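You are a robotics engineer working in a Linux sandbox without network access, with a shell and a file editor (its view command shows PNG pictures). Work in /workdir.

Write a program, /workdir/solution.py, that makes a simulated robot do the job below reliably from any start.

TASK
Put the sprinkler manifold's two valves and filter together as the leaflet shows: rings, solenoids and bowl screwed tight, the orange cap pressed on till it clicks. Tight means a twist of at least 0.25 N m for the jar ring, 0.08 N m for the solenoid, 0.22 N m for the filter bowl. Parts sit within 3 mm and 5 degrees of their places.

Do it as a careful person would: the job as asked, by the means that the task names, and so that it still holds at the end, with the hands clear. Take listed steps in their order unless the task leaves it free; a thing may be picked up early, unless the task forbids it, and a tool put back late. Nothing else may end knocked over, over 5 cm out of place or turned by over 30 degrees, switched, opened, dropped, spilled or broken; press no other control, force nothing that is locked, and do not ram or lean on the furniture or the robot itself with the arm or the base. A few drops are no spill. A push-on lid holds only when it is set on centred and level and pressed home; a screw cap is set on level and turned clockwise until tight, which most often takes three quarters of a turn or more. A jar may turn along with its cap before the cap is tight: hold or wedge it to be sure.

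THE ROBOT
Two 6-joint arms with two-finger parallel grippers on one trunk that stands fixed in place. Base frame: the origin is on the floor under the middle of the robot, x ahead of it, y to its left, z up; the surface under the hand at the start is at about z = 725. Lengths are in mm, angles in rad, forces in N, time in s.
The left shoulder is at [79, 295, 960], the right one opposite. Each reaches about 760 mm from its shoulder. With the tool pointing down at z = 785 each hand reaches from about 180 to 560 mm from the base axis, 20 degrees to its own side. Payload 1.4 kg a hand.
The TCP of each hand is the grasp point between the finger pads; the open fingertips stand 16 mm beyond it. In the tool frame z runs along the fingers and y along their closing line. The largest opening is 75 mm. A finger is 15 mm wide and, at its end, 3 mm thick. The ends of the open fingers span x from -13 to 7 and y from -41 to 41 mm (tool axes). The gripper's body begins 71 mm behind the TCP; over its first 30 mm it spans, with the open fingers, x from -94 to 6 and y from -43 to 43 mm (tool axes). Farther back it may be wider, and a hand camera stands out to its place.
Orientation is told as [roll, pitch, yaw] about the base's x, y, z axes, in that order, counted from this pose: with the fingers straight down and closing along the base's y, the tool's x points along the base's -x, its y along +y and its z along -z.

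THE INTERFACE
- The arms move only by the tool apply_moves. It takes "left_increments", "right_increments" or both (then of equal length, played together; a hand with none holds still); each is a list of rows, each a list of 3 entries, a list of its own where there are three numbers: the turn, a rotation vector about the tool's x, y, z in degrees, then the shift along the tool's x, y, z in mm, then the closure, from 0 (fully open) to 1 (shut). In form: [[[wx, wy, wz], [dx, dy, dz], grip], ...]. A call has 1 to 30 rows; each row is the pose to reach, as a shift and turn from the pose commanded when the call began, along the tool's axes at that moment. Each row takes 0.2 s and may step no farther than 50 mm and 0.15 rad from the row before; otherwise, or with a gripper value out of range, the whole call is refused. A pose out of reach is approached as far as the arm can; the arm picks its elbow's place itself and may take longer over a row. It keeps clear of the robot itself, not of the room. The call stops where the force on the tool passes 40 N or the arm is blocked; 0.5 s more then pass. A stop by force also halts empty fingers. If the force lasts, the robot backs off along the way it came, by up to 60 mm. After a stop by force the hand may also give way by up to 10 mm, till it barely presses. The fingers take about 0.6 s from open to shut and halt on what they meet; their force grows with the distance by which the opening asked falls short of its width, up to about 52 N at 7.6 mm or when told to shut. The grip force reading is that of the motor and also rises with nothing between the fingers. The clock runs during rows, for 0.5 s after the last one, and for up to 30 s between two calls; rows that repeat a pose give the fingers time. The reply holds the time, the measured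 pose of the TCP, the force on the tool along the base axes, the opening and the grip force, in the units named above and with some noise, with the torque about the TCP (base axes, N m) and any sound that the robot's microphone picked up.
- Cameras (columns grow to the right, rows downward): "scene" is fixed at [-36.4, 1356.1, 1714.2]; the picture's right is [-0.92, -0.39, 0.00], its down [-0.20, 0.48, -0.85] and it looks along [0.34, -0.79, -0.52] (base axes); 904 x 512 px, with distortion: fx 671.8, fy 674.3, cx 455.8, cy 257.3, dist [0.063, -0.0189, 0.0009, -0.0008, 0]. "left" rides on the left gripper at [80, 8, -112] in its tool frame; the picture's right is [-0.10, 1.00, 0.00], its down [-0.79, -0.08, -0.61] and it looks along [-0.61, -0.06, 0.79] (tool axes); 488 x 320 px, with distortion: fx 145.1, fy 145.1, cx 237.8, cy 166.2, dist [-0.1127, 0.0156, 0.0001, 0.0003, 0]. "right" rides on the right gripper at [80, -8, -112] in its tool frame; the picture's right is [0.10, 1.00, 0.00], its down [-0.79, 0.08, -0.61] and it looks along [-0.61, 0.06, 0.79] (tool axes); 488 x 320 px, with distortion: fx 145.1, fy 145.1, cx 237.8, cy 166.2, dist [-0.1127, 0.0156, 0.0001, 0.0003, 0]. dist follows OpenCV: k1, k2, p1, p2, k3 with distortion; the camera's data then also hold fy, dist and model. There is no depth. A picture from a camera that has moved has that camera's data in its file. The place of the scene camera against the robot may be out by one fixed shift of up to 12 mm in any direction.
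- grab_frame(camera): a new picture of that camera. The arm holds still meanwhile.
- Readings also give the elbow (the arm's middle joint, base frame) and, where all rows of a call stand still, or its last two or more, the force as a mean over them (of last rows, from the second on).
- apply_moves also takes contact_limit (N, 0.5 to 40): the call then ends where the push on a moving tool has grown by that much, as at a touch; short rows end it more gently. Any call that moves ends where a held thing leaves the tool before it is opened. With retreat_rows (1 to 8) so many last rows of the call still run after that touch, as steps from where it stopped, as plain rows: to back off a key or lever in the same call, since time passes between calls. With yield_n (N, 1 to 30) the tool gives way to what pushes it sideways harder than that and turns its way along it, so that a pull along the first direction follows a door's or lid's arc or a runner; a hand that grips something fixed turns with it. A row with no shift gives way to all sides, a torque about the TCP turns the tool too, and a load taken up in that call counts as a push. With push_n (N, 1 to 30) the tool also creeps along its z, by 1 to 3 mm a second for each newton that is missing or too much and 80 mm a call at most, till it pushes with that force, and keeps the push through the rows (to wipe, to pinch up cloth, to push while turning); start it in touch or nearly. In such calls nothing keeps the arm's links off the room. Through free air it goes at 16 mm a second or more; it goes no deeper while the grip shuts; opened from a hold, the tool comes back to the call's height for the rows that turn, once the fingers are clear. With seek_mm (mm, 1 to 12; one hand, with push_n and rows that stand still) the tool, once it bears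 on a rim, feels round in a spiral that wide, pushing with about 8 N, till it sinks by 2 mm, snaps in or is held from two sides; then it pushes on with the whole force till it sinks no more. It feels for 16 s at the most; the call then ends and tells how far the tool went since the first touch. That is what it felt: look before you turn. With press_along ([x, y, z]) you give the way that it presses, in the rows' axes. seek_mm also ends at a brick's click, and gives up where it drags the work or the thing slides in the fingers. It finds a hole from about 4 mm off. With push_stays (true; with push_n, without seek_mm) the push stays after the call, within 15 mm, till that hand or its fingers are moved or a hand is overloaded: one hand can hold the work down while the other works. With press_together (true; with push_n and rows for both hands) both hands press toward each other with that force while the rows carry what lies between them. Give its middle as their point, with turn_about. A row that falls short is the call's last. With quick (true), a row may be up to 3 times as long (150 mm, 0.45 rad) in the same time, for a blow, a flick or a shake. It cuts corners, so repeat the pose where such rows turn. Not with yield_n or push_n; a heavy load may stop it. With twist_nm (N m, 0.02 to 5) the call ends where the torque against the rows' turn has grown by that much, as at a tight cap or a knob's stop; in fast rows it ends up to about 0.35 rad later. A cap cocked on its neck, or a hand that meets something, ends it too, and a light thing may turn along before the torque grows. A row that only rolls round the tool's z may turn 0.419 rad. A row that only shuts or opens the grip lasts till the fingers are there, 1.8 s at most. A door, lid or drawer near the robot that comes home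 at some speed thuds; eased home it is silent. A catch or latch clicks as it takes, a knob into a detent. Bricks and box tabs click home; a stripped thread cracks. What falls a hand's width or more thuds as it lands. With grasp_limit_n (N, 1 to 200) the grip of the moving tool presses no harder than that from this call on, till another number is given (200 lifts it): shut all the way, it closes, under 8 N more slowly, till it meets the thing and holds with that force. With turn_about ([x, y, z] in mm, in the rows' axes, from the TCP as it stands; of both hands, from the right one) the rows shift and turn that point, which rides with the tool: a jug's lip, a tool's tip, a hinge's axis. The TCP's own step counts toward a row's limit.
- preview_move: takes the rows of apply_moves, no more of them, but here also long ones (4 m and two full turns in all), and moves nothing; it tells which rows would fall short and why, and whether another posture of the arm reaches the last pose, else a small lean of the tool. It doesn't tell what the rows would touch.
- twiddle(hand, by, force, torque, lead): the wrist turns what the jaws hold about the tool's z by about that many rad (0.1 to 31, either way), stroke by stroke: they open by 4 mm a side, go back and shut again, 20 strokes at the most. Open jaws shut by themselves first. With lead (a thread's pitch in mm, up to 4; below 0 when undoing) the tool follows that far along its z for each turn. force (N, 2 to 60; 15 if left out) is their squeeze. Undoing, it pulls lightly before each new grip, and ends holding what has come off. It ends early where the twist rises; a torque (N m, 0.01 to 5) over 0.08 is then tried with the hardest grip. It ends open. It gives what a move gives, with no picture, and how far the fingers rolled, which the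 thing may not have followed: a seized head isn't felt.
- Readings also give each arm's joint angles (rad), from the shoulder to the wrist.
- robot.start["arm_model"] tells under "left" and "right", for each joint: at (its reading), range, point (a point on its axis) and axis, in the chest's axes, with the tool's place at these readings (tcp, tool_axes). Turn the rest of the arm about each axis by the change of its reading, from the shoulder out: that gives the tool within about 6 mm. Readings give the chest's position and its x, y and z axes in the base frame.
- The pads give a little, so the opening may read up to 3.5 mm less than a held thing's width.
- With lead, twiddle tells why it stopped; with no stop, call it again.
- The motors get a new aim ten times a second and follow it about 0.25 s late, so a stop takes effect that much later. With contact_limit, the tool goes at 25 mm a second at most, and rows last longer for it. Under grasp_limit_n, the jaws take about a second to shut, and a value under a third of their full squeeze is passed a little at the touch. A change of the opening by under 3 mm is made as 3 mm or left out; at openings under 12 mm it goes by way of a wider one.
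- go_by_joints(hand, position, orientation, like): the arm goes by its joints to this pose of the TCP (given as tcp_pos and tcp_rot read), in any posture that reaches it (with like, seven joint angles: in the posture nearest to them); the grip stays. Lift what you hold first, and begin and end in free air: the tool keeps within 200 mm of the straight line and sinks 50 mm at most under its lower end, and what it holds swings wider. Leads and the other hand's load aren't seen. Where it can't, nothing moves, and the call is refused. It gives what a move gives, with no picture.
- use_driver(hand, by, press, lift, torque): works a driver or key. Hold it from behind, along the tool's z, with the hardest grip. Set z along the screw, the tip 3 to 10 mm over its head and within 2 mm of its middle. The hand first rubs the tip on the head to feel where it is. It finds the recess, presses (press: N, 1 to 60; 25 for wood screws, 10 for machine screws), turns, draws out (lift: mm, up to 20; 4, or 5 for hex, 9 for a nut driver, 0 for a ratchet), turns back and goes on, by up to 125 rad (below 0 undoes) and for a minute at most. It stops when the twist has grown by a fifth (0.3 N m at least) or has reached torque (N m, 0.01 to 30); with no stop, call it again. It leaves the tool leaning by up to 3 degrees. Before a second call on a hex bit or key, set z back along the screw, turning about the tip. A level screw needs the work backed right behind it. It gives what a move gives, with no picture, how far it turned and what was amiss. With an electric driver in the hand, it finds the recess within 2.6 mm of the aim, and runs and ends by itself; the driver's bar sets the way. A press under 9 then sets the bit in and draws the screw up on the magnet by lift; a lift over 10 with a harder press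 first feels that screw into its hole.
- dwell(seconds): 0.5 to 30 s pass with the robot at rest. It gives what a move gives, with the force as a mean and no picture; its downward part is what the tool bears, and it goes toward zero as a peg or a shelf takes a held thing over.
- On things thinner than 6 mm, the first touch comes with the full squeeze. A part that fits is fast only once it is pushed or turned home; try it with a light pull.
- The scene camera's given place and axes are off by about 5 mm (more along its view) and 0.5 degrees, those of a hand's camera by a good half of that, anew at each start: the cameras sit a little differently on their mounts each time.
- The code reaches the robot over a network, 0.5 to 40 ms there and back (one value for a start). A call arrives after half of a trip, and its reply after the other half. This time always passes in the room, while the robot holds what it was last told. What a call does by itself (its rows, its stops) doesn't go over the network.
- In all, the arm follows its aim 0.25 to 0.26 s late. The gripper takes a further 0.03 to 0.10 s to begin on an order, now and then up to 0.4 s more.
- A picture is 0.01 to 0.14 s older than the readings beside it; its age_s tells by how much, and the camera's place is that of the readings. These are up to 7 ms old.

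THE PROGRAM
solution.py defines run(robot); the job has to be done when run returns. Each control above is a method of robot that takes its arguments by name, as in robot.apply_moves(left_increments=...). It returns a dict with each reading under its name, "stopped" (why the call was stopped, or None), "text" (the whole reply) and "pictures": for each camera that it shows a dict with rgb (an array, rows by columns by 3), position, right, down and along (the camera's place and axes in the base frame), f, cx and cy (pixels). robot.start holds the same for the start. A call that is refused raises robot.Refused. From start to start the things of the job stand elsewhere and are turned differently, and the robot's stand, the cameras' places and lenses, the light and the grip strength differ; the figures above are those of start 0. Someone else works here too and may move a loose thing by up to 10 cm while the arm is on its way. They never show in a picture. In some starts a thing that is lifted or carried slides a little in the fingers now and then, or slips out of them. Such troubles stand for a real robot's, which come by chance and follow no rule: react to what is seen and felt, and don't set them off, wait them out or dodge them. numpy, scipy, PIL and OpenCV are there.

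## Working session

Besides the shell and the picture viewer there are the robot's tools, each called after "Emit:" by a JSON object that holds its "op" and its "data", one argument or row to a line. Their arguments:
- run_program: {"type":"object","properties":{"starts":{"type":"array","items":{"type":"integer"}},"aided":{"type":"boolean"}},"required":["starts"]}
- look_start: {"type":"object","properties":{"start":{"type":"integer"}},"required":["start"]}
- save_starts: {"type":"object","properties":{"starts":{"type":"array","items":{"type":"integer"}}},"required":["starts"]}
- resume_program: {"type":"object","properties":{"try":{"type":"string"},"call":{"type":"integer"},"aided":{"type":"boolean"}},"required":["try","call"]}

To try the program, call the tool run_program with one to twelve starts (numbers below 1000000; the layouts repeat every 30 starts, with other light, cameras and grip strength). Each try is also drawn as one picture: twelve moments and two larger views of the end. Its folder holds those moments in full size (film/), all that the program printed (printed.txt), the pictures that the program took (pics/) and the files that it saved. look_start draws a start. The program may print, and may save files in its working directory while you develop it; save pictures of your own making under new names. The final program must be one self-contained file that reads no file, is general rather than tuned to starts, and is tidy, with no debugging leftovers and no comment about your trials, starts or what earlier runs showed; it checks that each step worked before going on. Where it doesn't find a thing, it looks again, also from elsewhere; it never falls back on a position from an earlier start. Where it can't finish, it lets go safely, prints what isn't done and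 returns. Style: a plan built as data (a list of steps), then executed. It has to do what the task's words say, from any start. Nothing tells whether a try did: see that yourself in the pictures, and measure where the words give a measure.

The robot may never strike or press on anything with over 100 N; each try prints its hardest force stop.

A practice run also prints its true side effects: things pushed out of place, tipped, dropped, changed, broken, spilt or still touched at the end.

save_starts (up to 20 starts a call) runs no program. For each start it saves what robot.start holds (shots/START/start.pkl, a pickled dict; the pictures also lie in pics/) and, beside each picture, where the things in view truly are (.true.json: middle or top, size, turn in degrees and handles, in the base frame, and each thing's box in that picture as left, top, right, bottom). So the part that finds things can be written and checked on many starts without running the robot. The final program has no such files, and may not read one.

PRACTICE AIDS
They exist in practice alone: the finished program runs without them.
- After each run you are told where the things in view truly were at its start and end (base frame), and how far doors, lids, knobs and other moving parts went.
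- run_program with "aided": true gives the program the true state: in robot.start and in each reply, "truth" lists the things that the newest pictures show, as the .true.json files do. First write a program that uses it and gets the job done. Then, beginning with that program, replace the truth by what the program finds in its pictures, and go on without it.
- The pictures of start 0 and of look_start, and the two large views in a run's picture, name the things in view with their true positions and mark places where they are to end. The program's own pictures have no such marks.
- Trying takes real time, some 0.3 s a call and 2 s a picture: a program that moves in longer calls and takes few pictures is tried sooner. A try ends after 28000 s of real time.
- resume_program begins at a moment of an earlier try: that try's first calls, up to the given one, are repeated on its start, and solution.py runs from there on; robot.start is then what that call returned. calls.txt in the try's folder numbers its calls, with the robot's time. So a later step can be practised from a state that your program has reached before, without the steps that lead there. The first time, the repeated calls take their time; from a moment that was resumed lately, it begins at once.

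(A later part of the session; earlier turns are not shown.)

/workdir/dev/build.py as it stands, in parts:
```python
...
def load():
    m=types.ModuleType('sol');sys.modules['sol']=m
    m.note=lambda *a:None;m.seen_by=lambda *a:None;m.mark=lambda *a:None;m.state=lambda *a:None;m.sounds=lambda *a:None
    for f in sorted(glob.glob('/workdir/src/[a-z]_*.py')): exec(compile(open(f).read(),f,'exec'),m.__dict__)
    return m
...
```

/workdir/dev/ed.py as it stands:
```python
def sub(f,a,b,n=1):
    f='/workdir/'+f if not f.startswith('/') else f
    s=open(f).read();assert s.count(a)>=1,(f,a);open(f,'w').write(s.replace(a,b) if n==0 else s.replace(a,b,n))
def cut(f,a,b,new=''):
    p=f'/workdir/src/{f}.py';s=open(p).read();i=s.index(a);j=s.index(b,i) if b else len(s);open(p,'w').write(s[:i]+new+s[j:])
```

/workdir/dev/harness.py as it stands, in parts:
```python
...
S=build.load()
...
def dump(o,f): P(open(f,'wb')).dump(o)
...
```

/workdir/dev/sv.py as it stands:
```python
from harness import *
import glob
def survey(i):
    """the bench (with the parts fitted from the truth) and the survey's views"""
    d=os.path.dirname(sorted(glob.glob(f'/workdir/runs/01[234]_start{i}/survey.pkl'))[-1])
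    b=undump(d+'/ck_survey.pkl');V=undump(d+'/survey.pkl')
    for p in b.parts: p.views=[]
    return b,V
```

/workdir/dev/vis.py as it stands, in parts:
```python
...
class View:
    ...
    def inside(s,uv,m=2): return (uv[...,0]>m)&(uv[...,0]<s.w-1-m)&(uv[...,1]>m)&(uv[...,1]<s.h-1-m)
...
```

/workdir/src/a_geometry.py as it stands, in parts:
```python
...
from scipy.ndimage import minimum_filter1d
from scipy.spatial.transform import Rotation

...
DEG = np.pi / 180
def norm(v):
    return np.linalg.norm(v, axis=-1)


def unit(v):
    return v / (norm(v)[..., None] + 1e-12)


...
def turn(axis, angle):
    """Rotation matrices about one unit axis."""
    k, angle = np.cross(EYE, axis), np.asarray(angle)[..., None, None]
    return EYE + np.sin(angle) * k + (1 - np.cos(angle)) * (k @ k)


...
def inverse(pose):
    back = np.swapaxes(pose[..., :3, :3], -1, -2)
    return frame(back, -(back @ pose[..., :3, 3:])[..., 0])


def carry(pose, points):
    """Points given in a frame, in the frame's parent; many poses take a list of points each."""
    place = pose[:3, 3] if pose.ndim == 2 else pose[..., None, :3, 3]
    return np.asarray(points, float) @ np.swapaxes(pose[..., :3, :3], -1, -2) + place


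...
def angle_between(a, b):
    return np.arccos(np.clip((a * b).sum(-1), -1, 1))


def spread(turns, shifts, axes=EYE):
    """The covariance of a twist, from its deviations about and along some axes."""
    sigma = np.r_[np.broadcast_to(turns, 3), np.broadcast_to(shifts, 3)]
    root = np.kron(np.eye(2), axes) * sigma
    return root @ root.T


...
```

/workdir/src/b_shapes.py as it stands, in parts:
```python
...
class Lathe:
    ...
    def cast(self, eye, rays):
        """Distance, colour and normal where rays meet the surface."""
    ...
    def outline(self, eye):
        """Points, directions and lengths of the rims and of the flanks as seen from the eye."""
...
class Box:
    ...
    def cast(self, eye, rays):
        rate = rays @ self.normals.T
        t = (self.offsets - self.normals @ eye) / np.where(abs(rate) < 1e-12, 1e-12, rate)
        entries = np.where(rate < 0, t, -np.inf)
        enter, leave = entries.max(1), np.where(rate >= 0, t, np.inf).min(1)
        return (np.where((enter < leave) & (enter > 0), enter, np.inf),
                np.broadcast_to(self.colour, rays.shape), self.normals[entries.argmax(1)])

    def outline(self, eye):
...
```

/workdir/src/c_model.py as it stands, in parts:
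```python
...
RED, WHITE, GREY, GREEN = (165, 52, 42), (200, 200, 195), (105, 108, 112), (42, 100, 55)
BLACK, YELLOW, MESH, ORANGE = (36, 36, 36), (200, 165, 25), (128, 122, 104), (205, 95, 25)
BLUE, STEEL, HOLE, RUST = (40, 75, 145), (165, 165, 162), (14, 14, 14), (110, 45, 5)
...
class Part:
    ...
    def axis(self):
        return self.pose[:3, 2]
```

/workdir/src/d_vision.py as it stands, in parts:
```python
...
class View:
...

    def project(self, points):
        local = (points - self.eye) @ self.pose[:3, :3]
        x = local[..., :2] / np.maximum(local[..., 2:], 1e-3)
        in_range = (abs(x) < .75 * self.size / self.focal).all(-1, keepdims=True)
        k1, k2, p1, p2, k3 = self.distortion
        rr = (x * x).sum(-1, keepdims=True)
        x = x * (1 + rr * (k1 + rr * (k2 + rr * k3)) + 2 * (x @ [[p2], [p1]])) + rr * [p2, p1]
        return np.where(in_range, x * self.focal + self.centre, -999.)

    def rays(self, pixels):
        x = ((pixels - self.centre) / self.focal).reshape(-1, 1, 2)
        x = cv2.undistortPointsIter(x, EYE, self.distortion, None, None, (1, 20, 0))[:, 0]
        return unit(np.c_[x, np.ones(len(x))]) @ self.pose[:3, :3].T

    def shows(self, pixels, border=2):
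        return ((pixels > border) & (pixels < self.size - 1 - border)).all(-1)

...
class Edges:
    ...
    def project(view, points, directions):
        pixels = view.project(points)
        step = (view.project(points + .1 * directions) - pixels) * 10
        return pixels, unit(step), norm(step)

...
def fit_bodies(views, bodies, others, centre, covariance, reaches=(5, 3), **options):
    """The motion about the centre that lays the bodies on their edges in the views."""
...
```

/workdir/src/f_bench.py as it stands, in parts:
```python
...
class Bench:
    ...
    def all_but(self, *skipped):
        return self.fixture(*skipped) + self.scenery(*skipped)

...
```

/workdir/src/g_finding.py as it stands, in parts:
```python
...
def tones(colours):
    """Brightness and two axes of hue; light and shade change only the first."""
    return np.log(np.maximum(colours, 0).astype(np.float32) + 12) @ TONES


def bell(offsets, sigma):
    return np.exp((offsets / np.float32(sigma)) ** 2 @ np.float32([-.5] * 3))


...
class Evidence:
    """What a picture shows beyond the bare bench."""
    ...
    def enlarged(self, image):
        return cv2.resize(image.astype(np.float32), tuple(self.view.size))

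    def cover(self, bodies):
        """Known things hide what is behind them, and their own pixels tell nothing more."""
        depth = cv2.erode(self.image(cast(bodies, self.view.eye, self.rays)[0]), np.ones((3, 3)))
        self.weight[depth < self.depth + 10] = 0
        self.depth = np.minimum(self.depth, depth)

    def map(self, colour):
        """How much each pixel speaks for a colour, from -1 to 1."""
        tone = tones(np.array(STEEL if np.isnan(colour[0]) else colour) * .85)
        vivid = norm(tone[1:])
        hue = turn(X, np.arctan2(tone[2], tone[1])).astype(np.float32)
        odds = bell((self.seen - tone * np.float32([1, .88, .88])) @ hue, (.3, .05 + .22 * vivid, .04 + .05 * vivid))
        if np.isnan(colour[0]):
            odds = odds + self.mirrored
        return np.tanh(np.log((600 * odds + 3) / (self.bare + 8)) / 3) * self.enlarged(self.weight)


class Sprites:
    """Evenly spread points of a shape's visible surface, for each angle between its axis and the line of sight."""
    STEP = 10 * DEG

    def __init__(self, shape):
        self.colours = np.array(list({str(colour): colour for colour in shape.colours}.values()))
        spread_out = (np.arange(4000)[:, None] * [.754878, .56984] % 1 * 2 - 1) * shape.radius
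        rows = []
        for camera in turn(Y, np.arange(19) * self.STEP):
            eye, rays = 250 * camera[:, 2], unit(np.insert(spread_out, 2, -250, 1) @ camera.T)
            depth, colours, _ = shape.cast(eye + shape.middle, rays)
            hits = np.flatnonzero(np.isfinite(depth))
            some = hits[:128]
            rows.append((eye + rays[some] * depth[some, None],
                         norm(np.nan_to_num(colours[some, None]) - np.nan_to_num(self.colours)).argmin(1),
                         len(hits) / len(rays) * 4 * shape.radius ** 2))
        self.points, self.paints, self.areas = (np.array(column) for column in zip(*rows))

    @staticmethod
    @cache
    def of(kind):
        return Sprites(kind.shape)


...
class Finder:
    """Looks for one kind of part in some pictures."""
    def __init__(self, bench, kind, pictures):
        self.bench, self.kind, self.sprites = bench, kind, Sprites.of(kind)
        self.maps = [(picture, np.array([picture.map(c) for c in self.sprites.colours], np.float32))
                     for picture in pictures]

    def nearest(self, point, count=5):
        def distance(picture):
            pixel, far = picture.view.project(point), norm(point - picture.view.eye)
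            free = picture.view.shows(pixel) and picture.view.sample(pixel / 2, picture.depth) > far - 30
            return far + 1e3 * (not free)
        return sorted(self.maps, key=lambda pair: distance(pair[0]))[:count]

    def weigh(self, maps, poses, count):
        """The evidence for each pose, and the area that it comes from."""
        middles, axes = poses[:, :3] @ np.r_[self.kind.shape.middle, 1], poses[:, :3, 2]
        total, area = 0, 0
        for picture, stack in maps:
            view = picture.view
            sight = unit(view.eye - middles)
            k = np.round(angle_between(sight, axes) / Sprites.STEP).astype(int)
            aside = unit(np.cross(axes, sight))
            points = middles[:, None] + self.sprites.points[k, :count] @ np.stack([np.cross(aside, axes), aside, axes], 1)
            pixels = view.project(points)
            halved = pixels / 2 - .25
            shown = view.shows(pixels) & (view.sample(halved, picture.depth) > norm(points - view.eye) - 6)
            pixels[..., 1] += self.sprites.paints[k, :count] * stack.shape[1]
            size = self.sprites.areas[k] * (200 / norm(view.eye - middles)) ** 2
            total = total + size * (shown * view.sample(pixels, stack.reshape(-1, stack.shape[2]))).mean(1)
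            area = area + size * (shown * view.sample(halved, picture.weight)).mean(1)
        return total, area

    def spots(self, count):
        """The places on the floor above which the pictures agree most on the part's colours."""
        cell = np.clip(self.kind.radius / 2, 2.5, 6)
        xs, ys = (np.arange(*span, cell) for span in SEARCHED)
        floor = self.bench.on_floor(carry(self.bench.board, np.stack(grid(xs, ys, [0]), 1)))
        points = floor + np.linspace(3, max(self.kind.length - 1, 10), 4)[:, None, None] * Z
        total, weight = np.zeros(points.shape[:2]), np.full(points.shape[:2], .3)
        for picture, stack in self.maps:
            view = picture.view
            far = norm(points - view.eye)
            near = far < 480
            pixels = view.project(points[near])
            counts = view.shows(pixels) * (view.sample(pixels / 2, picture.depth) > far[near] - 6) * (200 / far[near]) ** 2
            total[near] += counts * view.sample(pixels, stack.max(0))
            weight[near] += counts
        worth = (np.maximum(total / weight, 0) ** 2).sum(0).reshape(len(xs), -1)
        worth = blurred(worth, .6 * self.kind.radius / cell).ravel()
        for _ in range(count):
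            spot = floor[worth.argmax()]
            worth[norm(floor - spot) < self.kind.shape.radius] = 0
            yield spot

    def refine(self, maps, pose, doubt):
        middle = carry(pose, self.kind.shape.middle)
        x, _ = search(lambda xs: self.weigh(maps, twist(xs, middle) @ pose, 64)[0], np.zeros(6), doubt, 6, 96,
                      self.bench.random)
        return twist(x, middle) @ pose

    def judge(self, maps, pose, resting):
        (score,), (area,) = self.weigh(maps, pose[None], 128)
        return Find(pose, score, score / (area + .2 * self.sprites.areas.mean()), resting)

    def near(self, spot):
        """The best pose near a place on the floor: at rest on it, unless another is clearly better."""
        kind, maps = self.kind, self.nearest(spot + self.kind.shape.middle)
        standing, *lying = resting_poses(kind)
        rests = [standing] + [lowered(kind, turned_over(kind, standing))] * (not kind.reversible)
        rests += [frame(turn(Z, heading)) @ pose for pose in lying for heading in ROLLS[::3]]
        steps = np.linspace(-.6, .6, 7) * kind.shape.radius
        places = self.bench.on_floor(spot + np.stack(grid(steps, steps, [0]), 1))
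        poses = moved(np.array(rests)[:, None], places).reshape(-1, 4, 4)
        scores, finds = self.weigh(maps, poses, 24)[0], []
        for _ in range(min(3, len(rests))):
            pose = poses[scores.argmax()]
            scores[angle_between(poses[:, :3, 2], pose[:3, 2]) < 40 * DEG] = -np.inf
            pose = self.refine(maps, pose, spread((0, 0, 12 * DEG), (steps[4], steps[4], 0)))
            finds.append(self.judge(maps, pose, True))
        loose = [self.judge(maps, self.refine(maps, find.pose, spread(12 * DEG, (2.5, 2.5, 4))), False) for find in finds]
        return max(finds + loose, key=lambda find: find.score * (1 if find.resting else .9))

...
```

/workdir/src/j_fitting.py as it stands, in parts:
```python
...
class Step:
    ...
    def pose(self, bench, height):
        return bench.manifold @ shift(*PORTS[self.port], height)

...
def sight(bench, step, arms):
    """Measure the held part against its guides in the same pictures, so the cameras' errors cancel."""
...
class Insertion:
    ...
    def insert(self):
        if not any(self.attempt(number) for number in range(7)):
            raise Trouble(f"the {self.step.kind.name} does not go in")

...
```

View /workdir/tmp/cu.png

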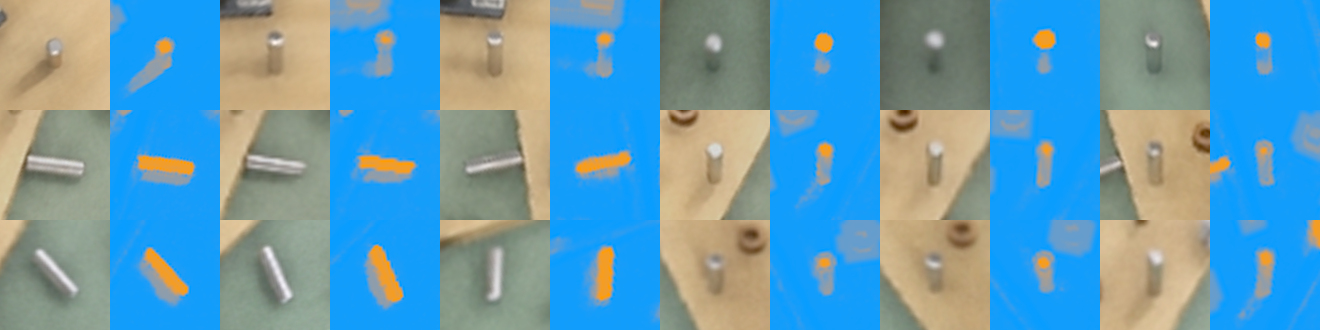

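```bash
cd /workdir/dev; python - <<'E'
from ed import *
cut('d_vision',"    def project(self, points):","    def rays(self, pixels):",'''    def project(self, points):
        local = (points - self.eye) @ self.pose[:3, :3]
        x, y = (local[..., i] / np.maximum(local[..., 2], 1e-3) for i in (0, 1))
        (k1, k2, p1, p2, k3), (fx, fy), (cx, cy) = self.distortion, self.focal, self.centre
        rr = x * x + y * y
        gain = 1 + rr * (k1 + rr * (k2 + rr * k3)) + 2 * (p2 * x + p1 * y)
        pixels = np.stack([(x * gain + rr * p2) * fx + cx, (y * gain + rr * p1) * fy + cy], -1)
        pixels[(abs(x) * fx > .75 * self.size[0]) | (abs(y) * fy > .75 * self.size[1])] = -999
        return pixels

''')
sub('src/d_vision.py',"        return ((pixels > border) & (pixels < self.size - 1 - border)).all(-1)","        inside = (pixels > border) & (pixels < self.size - 1 - border)\n        return inside[..., 0] & inside[..., 1]")
sub('src/a_geometry.py',"    return np.linalg.norm(v, axis=-1)",'    return np.sqrt(np.einsum("...i,...i", v, v))')
sub('src/a_geometry.py',"from scipy.spatial.transform","from scipy.spatial import KDTree\nfrom scipy.spatial.transform")
sub('src/c_model.py',"(128, 122, 104)","(120, 106, 76)")
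cut('g_finding',"    def map(self, colour):","    @staticmethod",'''    def maps(self, colours):
        """How much each pixel speaks for each colour, from -1 to 1; the last map is for their absence."""
        maps = []
        for colour in colours:
            mirror = np.isnan(colour[0])
            tone = tones(np.array(STEEL if mirror else colour) * .85)
            vivid = norm(tone[1:])
            hue = turn(X, np.arctan2(tone[2], tone[1])).astype(np.float32)
            odds = bell((self.seen - tone * np.float32([1, .88, .88])) @ hue, (.3, .05 + .22 * vivid, .04 + .05 * vivid))
            odds = (600 * odds + 3) / (self.bare + 8)
            maps.append(np.tanh(np.log(odds + mirror * (12 + 2000 * self.mirrored) / (self.bare + 8) ** .6) / 3))
        return np.float32(maps + [-np.maximum(np.max(maps, 0), 0)]) * self.enlarged(self.weight)


class Sprites:
    """Evenly spread points of a shape's visible surface, for each angle between its axis and the
    line of sight. Every third point lies just outside the outline."""
    STEP = 10 * DEG

    def __init__(self, shape):
        self.colours = np.array(list({str(colour): colour for colour in shape.colours}.values()))
        size, rows = shape.radius + 7, []
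        plane = (np.arange(6000)[:, None] * [.754878, .56984] % 1 * 2 - 1) * size
        for camera in turn(Y, np.arange(19) * self.STEP):
            eye, rays = 250 * camera[:, 2], unit(np.insert(plane, 2, -250, 1) @ camera.T)
            depth, colours, _ = shape.cast(eye + shape.middle, rays)
            hit = np.isfinite(depth)
            halo = abs(KDTree(plane[hit]).query(plane)[0] - 5) < 2
            some = np.c_[np.flatnonzero(hit)[:128].reshape(-1, 2), np.flatnonzero(halo)[:64]].ravel()
            paints = norm(np.nan_to_num(colours[some, None]) - np.nan_to_num(self.colours)).argmin(1)
            rows.append((eye + rays[some] * np.where(hit, depth, 250)[some, None],
                         np.where(hit[some], paints, len(self.colours)), hit.mean() * 4 * size ** 2))
        self.points, self.paints, self.areas = (np.array(column) for column in zip(*rows))

''')
sub('src/g_finding.py',"[(picture, np.array([picture.map(c) for c in self.sprites.colours], np.float32))\n                     for picture in pictures]","[(picture, picture.maps(self.sprites.colours)) for picture in pictures]")
sub('src/g_finding.py',"stack.max(0))","stack[:-1].max(0))")
sub('src/g_finding.py',"            size = self.sprites","            size = 1.5 * self.sprites")
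sub('src/g_finding.py',"area = area + size * (","area = area + size / 1.5 * (")
sub('src/g_finding.py',"@ pose, 64)","@ pose, 75)")
sub('src/g_finding.py',"pose[None], 128)","pose[None], 192)")
sub('src/g_finding.py',"self.weigh(maps, poses, 24)","self.weigh(maps, poses, 30)")
E
cat > t31.py <<'E'
from sv import *
ORDER=[S.RING,S.DIAPHRAGM,S.CAP,S.GASKET,S.SOLENOID,S.SCREEN,S.BOWL,S.BONNET,S.SPRING,S.PLUNGER]
for i in map(int,sys.argv[1:]):
    b,V=survey(i);T=b.parts;b.parts=[];t0=time.time()
    E=[S.Evidence(v,b,()) for v in V];t1=time.time();rows=[]
    for k in ORDER:
        F=S.Finder(b,k,E);fs=sorted([F.near(s) for s in F.spots(k.count+3)],key=lambda f:-f.score);kept=[]
        for f in fs:
            p=S.Part(k,f.pose)
            if any(S.norm(q.middle-p.middle)<k.radius*1.8 for q in kept): continue
            kept.append(p)
            t=min([t for t in T if t.kind is k] or [p],key=lambda t:S.norm(t.middle-p.middle));a=np.degrees(S.angle_between(t.axis,p.axis));a=min(a,180-a) if k.reversible else a
            e=S.norm(t.middle-p.middle);vs=[m[0].view for m in F.nearest(p.middle)]
            m,_,sh=S.fit_bodies(vs,[p.body],b.all_but(),p.middle,S.spread((1e-4,1e-4,.05),(1.5,1.5,.2)) if f.resting else S.spread(.05,1.5),(3,2))
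            rows.append(dict(i=i,kind=k.name,rank=len(kept)-1,count=k.count,e=e,a=a,q=f.quality,s=f.score,sh=sh,rest=f.resting,tilt=np.degrees(np.arccos(t.axis[2])),ptilt=np.degrees(np.arccos(p.axis[2])),e2=S.norm(S.carry(m,p.middle)-t.middle),at=S.carry(S.inverse(b.board),p.middle),ntrue=sum(t.kind is k for t in T)))
        for p in kept[:k.count]:
            b.parts.append(p)
            for e in E: e.cover([p.body])
    pickle.dump(rows,open(f'/workdir/tmp/det{i}.pkl','wb'));print(i,f'{t1-t0:.0f}s {time.time()-t1:.0f}s',end='; ',flush=True)
E
cat > t33.py <<'E'
import pickle,glob,numpy as np
np.set_printoptions(precision=2,suppress=True)
R=[r for f in glob.glob('/workdir/tmp/det*.pkl') for r in pickle.load(open(f,'rb'))]
for k in dict.fromkeys(r['kind'] for r in R):
    K=[r for r in R if r['kind']==k];T=[r for r in K if r['e']<7 and r['rank']<r['count']];F=[r for r in K if r['e']>12]
    P=lambda L,n,p:np.percentile([r[n] for r in L] or [0],p)
    print(k,len(T),'true q',P(T,'q',[0,10,50]),'s',P(T,'s',[0,50]).round(),'sh',P(T,'sh',[0,10,50]),'e2',P(T,'e2',[50,90,100]),'| false q',P(F,'q',[50,90,100]),'s',P(F,'s',[90,100]).round(),'sh',P(F,'sh',[50,90,100]))
    for r in K:
        if (r['rank']<r['count'] and (r['e']>4.5 or r['a']>12)) or (r['rank']>=r['count'] and r['e']<7): print('     ',r['i'],'rank',r['rank'],'e %.1f a %.0f q %.2f s %.0f sh %.2f tilt %.0f/%.0f'%tuple(r[n] for n in 'e a q s sh tilt ptilt'.split()),'' if r['rest'] else 'L',r['at'].round(),'missing' if r['ntrue']<r['count'] else '')
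E
(python t31.py $(seq 0 2 29) & python t31.py $(seq 1 2 29); wait); echo; python t33.py
```

```text
1 1s 9s; 0 1s 9s; 3 1s 8s; 2 1s 8s; 5 1s 8s; 4 1s 8s; 7 1s 8s; 6 1s 8s; 8 1s 7s; 9 1s 7s; 11 1s 8s; 10 1s 8s; 13 1s 8s; 12 1s 8s; 15 1s 8s; 14 1s 8s; 16 1s 8s; 17 1s 9s; 18 1s 8s; 19 1s 9s; 20 1s 9s; 21 1s 8s; 22 1s 8s; 23 1s 8s; 25 1s 8s; 24 1s 8s; 27 1s 8s; 26 1s 8s; 28 1s 8s; 29 1s 8s; 
jar ring 59 true q [0.35 0.43 0.51] s [1212. 1924.] sh [0.31 0.39 0.43] e2 [0.36 0.62 2.95] | false q [0. 0. 0.] s [0. 0.] sh [0. 0. 0.]
      13 rank 0 e 5.1 a 3 q 0.37 s 1504 sh 0.31 tilt 0/3 L [ 67. 311.  13.] 
      13 rank 1 e 10.2 a 13 q 0.12 s 570 sh 0.26 tilt 0/13 L [ 83. 199.  18.] 
      20 rank 1 e 4.5 a 0 q 0.53 s 1370 sh 0.43 tilt 0/0  [109. 316.   9.] 
diaphragm 59 true q [0.5  0.55 0.62] s [ 823. 1348.] sh [0.39 0.43 0.48] e2 [0.1  0.33 6.97] | false q [0.18 0.29 0.33] s [371. 450.] sh [0.06 0.19 0.2 ]
      14 rank 0 e 6.5 a 179 q 0.64 s 1535 sh 0.45 tilt 11/170 L [-153.  175.   -4.] 
      24 rank 1 e 109.9 a 56 q 0.17 s 364 sh 0.06 tilt 0/56 L [-15. 283.  21.] 
      11 rank 1 e 2.6 a 15 q 0.56 s 1071 sh 0.45 tilt 55/43  [-149.  281.    6.] 
      5 rank 1 e 6.9 a 176 q 0.64 s 1348 sh 0.45 tilt 0/176 L [-162.  191.   -6.] 
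orange cap 29 true q [0.47 0.56 0.68] s [393. 794.] sh [0.28 0.31 0.44] e2 [0.38 0.78 1.17] | false q [0.16 0.26 0.27] s [247. 360.] sh [0.04 0.06 0.06]
      13 rank 0 e 0.9 a 72 q 0.47 s 393 sh 0.29 tilt 0/72 L [-171. -271.   -6.] 
      2 rank 0 e 0.8 a 61 q 0.73 s 1176 sh 0.36 tilt 0/61 L [-152. -127.   -5.] 
      23 rank 0 e 0.8 a 22 q 0.62 s 595 sh 0.32 tilt 92/90  [-153. -208.   -0.] 
      28 rank 0 e 2.0 a 59 q 0.74 s 1219 sh 0.32 tilt 0/59 L [-161. -111.   -3.] 
      7 rank 0 e 7.1 a 27 q 0.54 s 325 sh 0.22 tilt 91/82 L [-123. -337.    6.] 
      17 rank 0 e 1.5 a 73 q 0.57 s 611 sh 0.28 tilt 0/73 L [-137. -247.    6.] 
gasket 30 true q [0.19 0.23 0.28] s [174. 363.] sh [0.3  0.41 0.46] e2 [0.21 0.42 1.55] | false q [0. 0. 0.] s [0. 0.] sh [0. 0. 0.]
      12 rank 0 e 5.7 a 13 q 0.19 s 174 sh 0.30 tilt 0/13 L [  -7. -213.    4.] 
      28 rank 0 e 4.9 a 12 q 0.28 s 277 sh 0.38 tilt 0/12 L [  -7. -211.    5.] 
solenoid 44 true q [0.19 0.29 0.39] s [ 338. 1220.] sh [0.36 0.4  0.45] e2 [0.37 0.57 3.82] | false q [0.28 0.34 0.44] s [650. 737.] sh [0.12 0.17 0.21]
      14 rank 1 e 239.9 a 78 q 0.27 s 538 sh 0.14 tilt 89/137 L [  74. -258.   27.] 
      14 rank 3 e 1.3 a 2 q 0.26 s 455 sh 0.41 tilt 89/90  [-161. -292.    1.] 
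      13 rank 1 e 169.8 a 65 q 0.21 s 429 sh 0.08 tilt 91/36 L [  70. -278.   27.] 
      18 rank 1 e 289.8 a 92 q 0.41 s 692 sh 0.14 tilt 91/43 L [ 114. -286.   28.] 
      18 rank 2 e 1.5 a 2 q 0.31 s 626 sh 0.42 tilt 91/90  [-162. -200.    1.] 
      22 rank 1 e 233.5 a 114 q 0.29 s 578 sh 0.20 tilt 90/105 L [ 130. -249.   22.] 
      22 rank 3 e 1.4 a 2 q 0.19 s 396 sh 0.39 tilt 90/90  [-102. -286.   13.] 
      10 rank 1 e 257.6 a 113 q 0.32 s 647 sh 0.12 tilt 90/35 L [  71. -304.   31.] 
      23 rank 1 e 267.2 a 14 q 0.37 s 683 sh 0.19 tilt 90/76 L [ 101. -277.   24.] 
      23 rank 2 e 0.9 a 6 q 0.33 s 636 sh 0.48 tilt 90/90  [-166. -266.    1.] 
      6 rank 1 e 184.1 a 63 q 0.29 s 611 sh 0.09 tilt 90/43 L [  50. -221.   18.] 
      6 rank 3 e 0.7 a 3 q 0.18 s 240 sh 0.38 tilt 90/90  [-105. -320.   13.] 
      12 rank 0 e 1.4 a 14 q 0.30 s 1008 sh 0.38 tilt 67/81 L [-160.  -51.    5.] 
      8 rank 1 e 153.4 a 120 q 0.28 s 587 sh 0.14 tilt 90/126 L [  25. -287.   19.] 
      8 rank 3 e 1.1 a 8 q 0.21 s 367 sh 0.43 tilt 90/96 L [-128. -281.   12.] 
      19 rank 0 e 225.3 a 122 q 0.32 s 553 sh 0.16 tilt 91/60 L [ 122. -261.   19.] 
      19 rank 1 e 220.2 a 86 q 0.33 s 497 sh 0.12 tilt 91/50 L [ 119. -288.   20.] 
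      28 rank 1 e 216.2 a 115 q 0.29 s 440 sh 0.09 tilt 90/73 L [ 135. -300.   23.] 
      27 rank 0 e 2.3 a 17 q 0.35 s 1224 sh 0.45 tilt 68/85 L [-164.  121.    4.] 
      27 rank 1 e 350.3 a 136 q 0.32 s 507 sh 0.11 tilt 91/45 L [ 111. -318.   27.] 
      21 rank 0 e 2.4 a 17 q 0.37 s 1205 sh 0.44 tilt 65/82 L [-161.    2.    4.] 
      20 rank 1 e 314.1 a 160 q 0.34 s 737 sh 0.19 tilt 90/76 L [ 101. -265.   23.] 
      20 rank 2 e 1.0 a 5 q 0.36 s 736 sh 0.44 tilt 90/90  [-209. -215.    1.] 
      1 rank 1 e 287.9 a 42 q 0.26 s 452 sh 0.17 tilt 91/61 L [ 102. -285.   23.] 
      17 rank 1 e 334.8 a 39 q 0.34 s 449 sh 0.05 tilt 90/67 L [ 145. -241.   11.] 
      0 rank 1 e 371.8 a 154 q 0.25 s 417 sh 0.17 tilt 90/107 L [ 162. -286.   22.] 
filter screen 18 true q [0.26 0.29 0.36] s [ 485. 1222.] sh [0.11 0.26 0.32] e2 [0.14 0.8  2.41] | false q [0.09 0.21 0.26] s [ 761. 1056.] sh [0.05 0.1  0.21]
      4 rank 0 e 515.8 a 48 q 0.12 s 435 sh 0.07 tilt 0/132 L [ 22. 229.   7.] 
      18 rank 0 e 515.9 a 6 q 0.14 s 588 sh 0.04 tilt 0/6 L [-16. 204.  21.] 
      24 rank 0 e 478.6 a 4 q 0.17 s 643 sh 0.05 tilt 0/4 L [-29. 211.  18.] 
      3 rank 0 e 479.6 a 15 q 0.22 s 750 sh 0.06 tilt 0/15 L [ 18. 209.  19.] 
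      26 rank 0 e 494.1 a 58 q 0.10 s 281 sh 0.02 tilt 0/122 L [  7. 202.  -3.] 
      12 rank 0 e 479.5 a 8 q 0.21 s 949 sh 0.04 tilt 0/8 L [-33. 216.  17.] 
      19 rank 0 e 515.7 a 68 q 0.19 s 618 sh 0.05 tilt 0/68 L [ -8. 210.  -8.] 
      27 rank 0 e 507.9 a 6 q 0.21 s 868 sh 0.06 tilt 0/6 L [-16. 203.  14.] 
      11 rank 0 e 504.3 a 5 q 0.15 s 620 sh 0.04 tilt 0/5 L [  3. 211.  19.] 
      21 rank 0 e 518.3 a 7 q 0.22 s 926 sh 0.06 tilt 0/7 L [-14. 202.  15.] 
      7 rank 0 e 492.6 a 7 q 0.20 s 870 sh 0.05 tilt 0/7 L [-16. 205.  17.] 
      29 rank 0 e 496.3 a 9 q 0.21 s 883 sh 0.05 tilt 0/9 L [-15. 203.  13.] 
filter bowl 19 true q [0.08 0.18 0.31] s [ 460. 1583.] sh [0.43 0.5  0.56] e2 [0.4  1.04 7.26] | false q [0.11 0.24 0.39] s [ 550. 1568.] sh [0.2  0.31 0.37]
      14 rank 0 e 8.0 a 15 q 0.23 s 1052 sh 0.41 tilt 95/85  [  78. -278.   28.] 
      13 rank 0 e 4.9 a 7 q 0.25 s 1193 sh 0.51 tilt 96/92 L [  78. -304.   26.] 
      4 rank 0 e 8.2 a 13 q 0.39 s 2472 sh 0.47 tilt 95/85  [ 102. -300.   28.] 
      16 rank 0 e 6.4 a 2 q 0.08 s 460 sh 0.47 tilt 0/2 L [  93. -241.   41.] 
      3 rank 0 e 7.5 a 14 q 0.25 s 1530 sh 0.41 tilt 95/85  [ 109. -304.   28.] 
      26 rank 0 e 7.0 a 12 q 0.30 s 2326 sh 0.43 tilt 95/85  [  54. -282.   28.] 
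      2 rank 0 e 299.1 a 74 q 0.14 s 305 sh 0.31 tilt 0/74 L [50. 55. 13.] 
      12 rank 0 e 11.0 a 5 q 0.22 s 1556 sh 0.20 tilt 89/85  [  34. -309.   28.] 
      15 rank 0 e 211.6 a 66 q 0.16 s 358 sh 0.21 tilt 0/66 L [ 46. -35.  14.] 
      15 rank 2 e 5.9 a 11 q 0.01 s 76 sh 0.46 tilt 0/11 L [  93. -242.   45.] 
      8 rank 0 e 33.3 a 16 q 0.39 s 1568 sh 0.11 tilt 89/85  [  33. -339.   16.] 
      9 rank 0 e 7.6 a 11 q 0.44 s 3409 sh 0.40 tilt 95/85  [  56. -284.   28.] 
      19 rank 0 e 231.4 a 125 q 0.22 s 643 sh 0.20 tilt 95/65 L [ 24. -52.  18.] 
      11 rank 0 e 10.8 a 5 q 0.46 s 2668 sh 0.24 tilt 89/85  [  92. -321.   28.] 
      17 rank 0 e 210.1 a 107 q 0.28 s 633 sh 0.21 tilt 88/74 L [ 46. -48.   8.] 
      0 rank 0 e 5.2 a 8 q 0.20 s 598 sh 0.60 tilt 90/83 L [ 136. -285.   20.] 
bonnet 51 true q [0.2  0.33 0.58] s [ 260. 2516.] sh [0.34 0.39 0.46] e2 [0.11 0.49 2.88] | false q [0.2  0.29 0.37] s [606. 669.] sh [0.11 0.16 0.3 ]
      13 rank 1 e 4.6 a 3 q 0.31 s 1997 sh 0.37 tilt 0/3 L [-13. 206.  27.] 
      4 rank 1 e 462.0 a 22 q 0.29 s 467 sh 0.10 tilt 0/22 L [ 197. -201.    8.] 
      18 rank 1 e 435.0 a 15 q -0.14 s -302 sh 0.08 tilt 0/15 L [-162. -203.   -7.] 
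      24 rank 1 e 464.6 a 21 q 0.20 s 285 sh 0.12 tilt 0/21 L [ 193. -197.   11.] 
      26 rank 1 e 468.1 a 13 q 0.27 s 601 sh 0.11 tilt 0/13 L [ 194. -217.   11.] 
      12 rank 1 e 481.1 a 19 q 0.13 s 256 sh 0.04 tilt 0/19 L [ 195. -210.   12.] 
      11 rank 1 e 471.0 a 17 q 0.23 s 502 sh 0.13 tilt 0/17 L [ 195. -218.   12.] 
      7 rank 1 e 4.8 a 13 q 0.20 s 260 sh 0.40 tilt 0/13 L [-14. 203.  25.] 
      29 rank 1 e 470.1 a 34 q 0.25 s 464 sh 0.11 tilt 0/34 L [ 186. -223.    3.] 
spring 34 true q [0.13 0.28 0.44] s [ 86. 301.] sh [0.31 0.46 0.52] e2 [0.19 0.72 1.78] | false q [0.52 0.63 0.68] s [240. 327.] sh [0.31 0.43 0.5 ]
      14 rank 0 e 261.2 a 90 q 0.63 s 247 sh 0.43 tilt 0/90  [ 174. -214.   -5.] 
      13 rank 0 e 492.1 a 0 q 0.63 s 245 sh 0.43 tilt 0/0  [ 179. -204.   -3.] missing
      4 rank 1 e 211.7 a 90 q 0.57 s 302 sh 0.16 tilt 0/90  [ 11. 210.   7.] 
      4 rank 2 e 0.4 a 0 q 0.37 s 150 sh 0.37 tilt 0/0  [-159.  -40.   -3.] 
      16 rank 0 e 397.3 a 69 q 0.68 s 246 sh 0.48 tilt 0/69 L [ 167. -201.   11.] 
      16 rank 1 e 433.7 a 12 q 0.54 s 187 sh 0.25 tilt 0/12 L [ 205. -206.   23.] 
      18 rank 1 e 371.0 a 0 q 0.61 s 235 sh 0.41 tilt 0/0  [ 179. -205.   -3.] 
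      24 rank 1 e 197.9 a 70 q 0.46 s 327 sh 0.21 tilt 0/70 L [-94. 205.  17.] 
      24 rank 2 e 0.3 a 0 q 0.42 s 270 sh 0.48 tilt 0/0  [-183.  -84.   -3.] 
      22 rank 0 e 199.1 a 4 q 0.67 s 221 sh 0.42 tilt 0/4 L [ 171. -202.    7.] 
      22 rank 1 e 233.9 a 8 q 0.48 s 144 sh 0.30 tilt 0/8 L [ 205. -208.    6.] 
      10 rank 0 e 431.8 a 90 q 0.61 s 222 sh 0.41 tilt 0/90  [ 164. -210.   -5.] 
      10 rank 1 e 453.6 a 73 q 0.54 s 213 sh 0.47 tilt 0/73 L [ 168. -238.   -2.] 
      2 rank 1 e 310.3 a 0 q 0.47 s 183 sh 0.37 tilt 0/0  [ 196. -223.   -3.] 
      23 rank 1 e 394.2 a 0 q 0.61 s 232 sh 0.41 tilt 0/0  [ 178. -205.   -3.] 
      15 rank 1 e 376.4 a 0 q 0.58 s 233 sh 0.42 tilt 0/0  [ 180. -214.   -3.] 
      19 rank 1 e 373.4 a 10 q 0.53 s 210 sh 0.39 tilt 0/10 L [ 168. -217.    7.] 
      27 rank 0 e 251.8 a 0 q 0.63 s 236 sh 0.40 tilt 0/0  [ 176. -205.   -3.] 
      27 rank 1 e 270.4 a 72 q 0.52 s 167 sh 0.29 tilt 0/72 L [ 195. -210.    2.] 
      7 rank 1 e 251.4 a 0 q 0.64 s 224 sh 0.42 tilt 0/0  [ 181. -204.   -3.] 
      20 rank 1 e 443.8 a 0 q 0.58 s 161 sh 0.33 tilt 0/0  [ 184. -196.   -3.] 
      17 rank 1 e 233.1 a 70 q 0.56 s 210 sh 0.36 tilt 0/110 L [ 173. -202.    7.] 
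      0 rank 0 e 367.7 a 90 q 0.63 s 225 sh 0.41 tilt 0/90  [ 172. -212.   -5.] 
      25 rank 0 e 410.2 a 67 q 0.67 s 225 sh 0.50 tilt 0/113 L [ 175. -202.    3.] 
      25 rank 1 e 424.9 a 68 q 0.59 s 169 sh 0.36 tilt 0/112 L [ 191. -204.   -4.] 
plunger 20 true q [0.39 0.44 0.49] s [198. 253.] sh [0.58 0.66 0.71] e2 [0.15 0.32 1.06] | false q [0.46 0.57 0.65] s [304. 344.] sh [0.42 0.6  0.73]
      14 rank 0 e 62.1 a 19 q 0.57 s 335 sh 0.54 tilt 0/19 L [-53. -84.   8.] 
      14 rank 1 e 51.2 a 61 q 0.53 s 316 sh 0.60 tilt 0/61 L [-156.  -46.   -3.] 
      13 rank 0 e 201.5 a 22 q 0.65 s 329 sh 0.64 tilt 0/22 L [-188.  125.   -3.] 
      13 rank 1 e 183.9 a 64 q 0.51 s 264 sh 0.36 tilt 0/64 L [  66. -239.   10.] 
      4 rank 0 e 66.6 a 81 q 0.59 s 341 sh 0.39 tilt 0/81 L [-167.  -39.   -4.] 
      4 rank 1 e 166.8 a 70 q 0.43 s 265 sh 0.42 tilt 0/110 L [ -49. -287.   -0.] 
      4 rank 2 e 0.4 a 0 q 0.49 s 263 sh 0.67 tilt 0/0  [ -48. -121.   15.] 
      4 rank 3 e 0.2 a 0 q 0.49 s 250 sh 0.65 tilt 0/0  [-173.   26.    3.] 
      16 rank 0 e 38.5 a 9 q 0.61 s 304 sh 0.56 tilt 0/9 L [-190.  -26.   -3.] 
      16 rank 1 e 149.5 a 6 q 0.58 s 270 sh 0.58 tilt 0/6 L [-128.   80.    8.] 
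      18 rank 0 e 101.6 a 7 q 0.50 s 278 sh 0.63 tilt 0/7 L [-132.   -3.    8.] 
      24 rank 0 e 160.2 a 55 q 0.47 s 281 sh 0.58 tilt 0/55 L [-183.  -81.   -3.] 
      24 rank 1 e 131.1 a 62 q 0.45 s 273 sh 0.42 tilt 0/118 L [ -55. -270.    2.] 
      24 rank 2 e 0.4 a 0 q 0.47 s 253 sh 0.75 tilt 0/0  [ -36. -141.   15.] 
      24 rank 3 e 0.2 a 0 q 0.48 s 236 sh 0.73 tilt 0/nan  [-119.  119.   15.] 
      22 rank 0 e 147.6 a 90 q 0.40 s 282 sh 0.41 tilt 0/90  [ -17. -146.    4.] 
      22 rank 1 e 34.5 a 69 q 0.48 s 244 sh 0.53 tilt 0/111 L [-183.  -35.   -4.] 
      10 rank 0 e 110.5 a 19 q 0.62 s 297 sh 0.73 tilt 0/19 L [-154.   83.   -5.] 
      3 rank 1 e 262.6 a 69 q 0.41 s 244 sh 0.31 tilt 0/69 L [  23. -240.    9.] 
      3 rank 3 e 0.5 a 0 q 0.52 s 216 sh 0.70 tilt 0/0  [-192.  -89.    3.] 
      26 rank 1 e 154.2 a 66 q 0.39 s 238 sh 0.48 tilt 0/114 L [ -31. -296.    7.] 
      2 rank 0 e 15.3 a 90 q 0.51 s 284 sh 0.35 tilt 0/90  [-119.  -51.    4.] 
      2 rank 1 e 42.2 a 21 q 0.48 s 249 sh 0.61 tilt 0/21 L [-81. -77.   7.] 
      2 rank 2 e 0.3 a 0 q 0.43 s 214 sh 0.62 tilt 0/0  [-155.   38.    3.] 
      23 rank 0 e 73.3 a 9 q 0.64 s 319 sh 0.65 tilt 0/9 L [-169.   41.   -3.] 
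      23 rank 1 e 13.8 a 90 q 0.38 s 260 sh 0.51 tilt 0/90  [-57. -83.   4.] 
      23 rank 2 e 0.2 a 0 q 0.54 s 227 sh 0.78 tilt 0/0  [-168.  114.    3.] 
      12 rank 0 e 269.4 a 65 q 0.45 s 255 sh 0.31 tilt 0/115 L [  -8. -264.   -1.] 
      12 rank 3 e 0.1 a 0 q 0.43 s 195 sh 0.64 tilt 0/0  [-195.  -69.    3.] 
      15 rank 0 e 108.5 a 24 q 0.57 s 322 sh 0.56 tilt 0/24 L [-196.  104.   -2.] 
      15 rank 1 e 229.5 a 90 q 0.41 s 210 sh 0.31 tilt 0/90  [  78. -206.    4.] 
      9 rank 0 e 191.4 a 90 q 0.41 s 266 sh 0.35 tilt 0/90  [ -17. -265.    4.] 
      9 rank 2 e 0.5 a 0 q 0.50 s 206 sh 0.70 tilt 0/0  [-190.  119.    3.] 
      19 rank 0 e 214.3 a 90 q 0.53 s 273 sh 0.51 tilt 0/90  [-184.  102.   -8.] 
      19 rank 1 e 137.3 a 90 q 0.39 s 251 sh 0.32 tilt 0/90  [-101. -262.    4.] 
      28 rank 1 e 297.0 a 83 q 0.31 s 224 sh 0.21 tilt 0/97 L [-104. -215.   21.] missing
      27 rank 0 e 48.0 a 22 q 0.61 s 341 sh 0.70 tilt 0/22 L [-198.   89.   -4.] 
      27 rank 3 e 0.4 a 0 q 0.45 s 223 sh 0.76 tilt 0/0  [-167.   53.    3.] 
      11 rank 0 e 267.6 a 85 q 0.46 s 284 sh 0.40 tilt 0/85 L [ -47. -286.   -3.] 
      11 rank 2 e 0.2 a 0 q 0.50 s 257 sh 0.69 tilt 0/0  [-172.  -49.    3.] 
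      21 rank 0 e 243.8 a 90 q 0.44 s 273 sh 0.31 tilt 0/90  [-13. 235.   4.] missing
      21 rank 1 e 391.6 a 90 q 0.54 s 255 sh 0.32 tilt 0/90  [  71. -207.    4.] missing
      21 rank 2 e 0.6 a 0 q 0.51 s 246 sh 0.69 tilt 0/0  [-199.   77.    3.] missing
      7 rank 0 e 27.7 a 7 q 0.56 s 280 sh 0.61 tilt 0/7 L [-39. -84.   8.] 
      7 rank 3 e 0.5 a 0 q 0.43 s 193 sh 0.71 tilt 0/0  [-66. -84.  15.] 
      20 rank 0 e 384.5 a 67 q 0.56 s 261 sh 0.40 tilt 0/113 L [ -58. -275.   -1.] 
      17 rank 0 e 201.5 a 90 q 0.43 s 287 sh 0.43 tilt 0/90  [ -57. -169.    4.] 
      17 rank 2 e 0.9 a 0 q 0.48 s 251 sh 0.64 tilt 0/0  [-176.   -5.    3.] 
      29 rank 0 e 335.3 a 65 q 0.37 s 284 sh 0.37 tilt 0/65 L [ -62. -292.   13.] 
      29 rank 1 e 296.7 a 90 q 0.36 s 265 sh 0.29 tilt 0/90  [ -64. -253.    4.] 
      29 rank 2 e 0.7 a 0 q 0.54 s 261 sh 0.71 tilt 0/nan  [-195.   47.    3.] 
      0 rank 0 e 58.1 a 68 q 0.55 s 344 sh 0.55 tilt 0/68 L [-182.   -8.   -3.] 
      0 rank 1 e 102.5 a 4 q 0.62 s 304 sh 0.71 tilt 0/4 L [-158.  -49.   -2.] 
      0 rank 2 e 0.6 a 0 q 0.53 s 255 sh 0.75 tilt 0/0  [-183.   50.    3.] 
      25 rank 0 e 284.7 a 90 q 0.50 s 311 sh 0.35 tilt 0/90  [ -19. -260.    4.] 
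      5 rank 1 e 210.2 a 64 q 0.53 s 237 sh 0.39 tilt 0/116 L [-123. -125.    5.] 
      5 rank 2 e 4.1 a 19 q 0.31 s 174 sh 0.55 tilt 0/19 L [-151.  115.    2.] /workdir/dev/t31.py:15: RuntimeWarning: invalid value encountered in arccos
  rows.append(dict(i=i,kind=k.name,rank=len(kept)-1,count=k.count,e=e,a=a,q=f.quality,s=f.score,sh=sh,rest=f.resting,tilt=np.degrees(np.arccos(t.axis[2])),ptilt=np.degrees(np.arccos(p.axis[2])),e2=S.norm(S.carry(m,p.middle)-t.middle),at=S.carry(S.inverse(b.board),p.middle),ntrue=sum(t.kind is k for t in T)))
/workdir/dev/t31.py:15: RuntimeWarning: invalid value encountered in arccos
  rows.append(dict(i=i,kind=k.name,rank=len(kept)-1,count=k.count,e=e,a=a,q=f.quality,s=f.score,sh=sh,rest=f.resting,tilt=np.degrees(np.arccos(t.axis[2])),ptilt=np.degrees(np.arccos(p.axis[2])),e2=S.norm(S.carry(m,p.middle)-t.middle),at=S.carry(S.inverse(b.board),p.middle),ntrue=sum(t.kind is k for t in T)))
```

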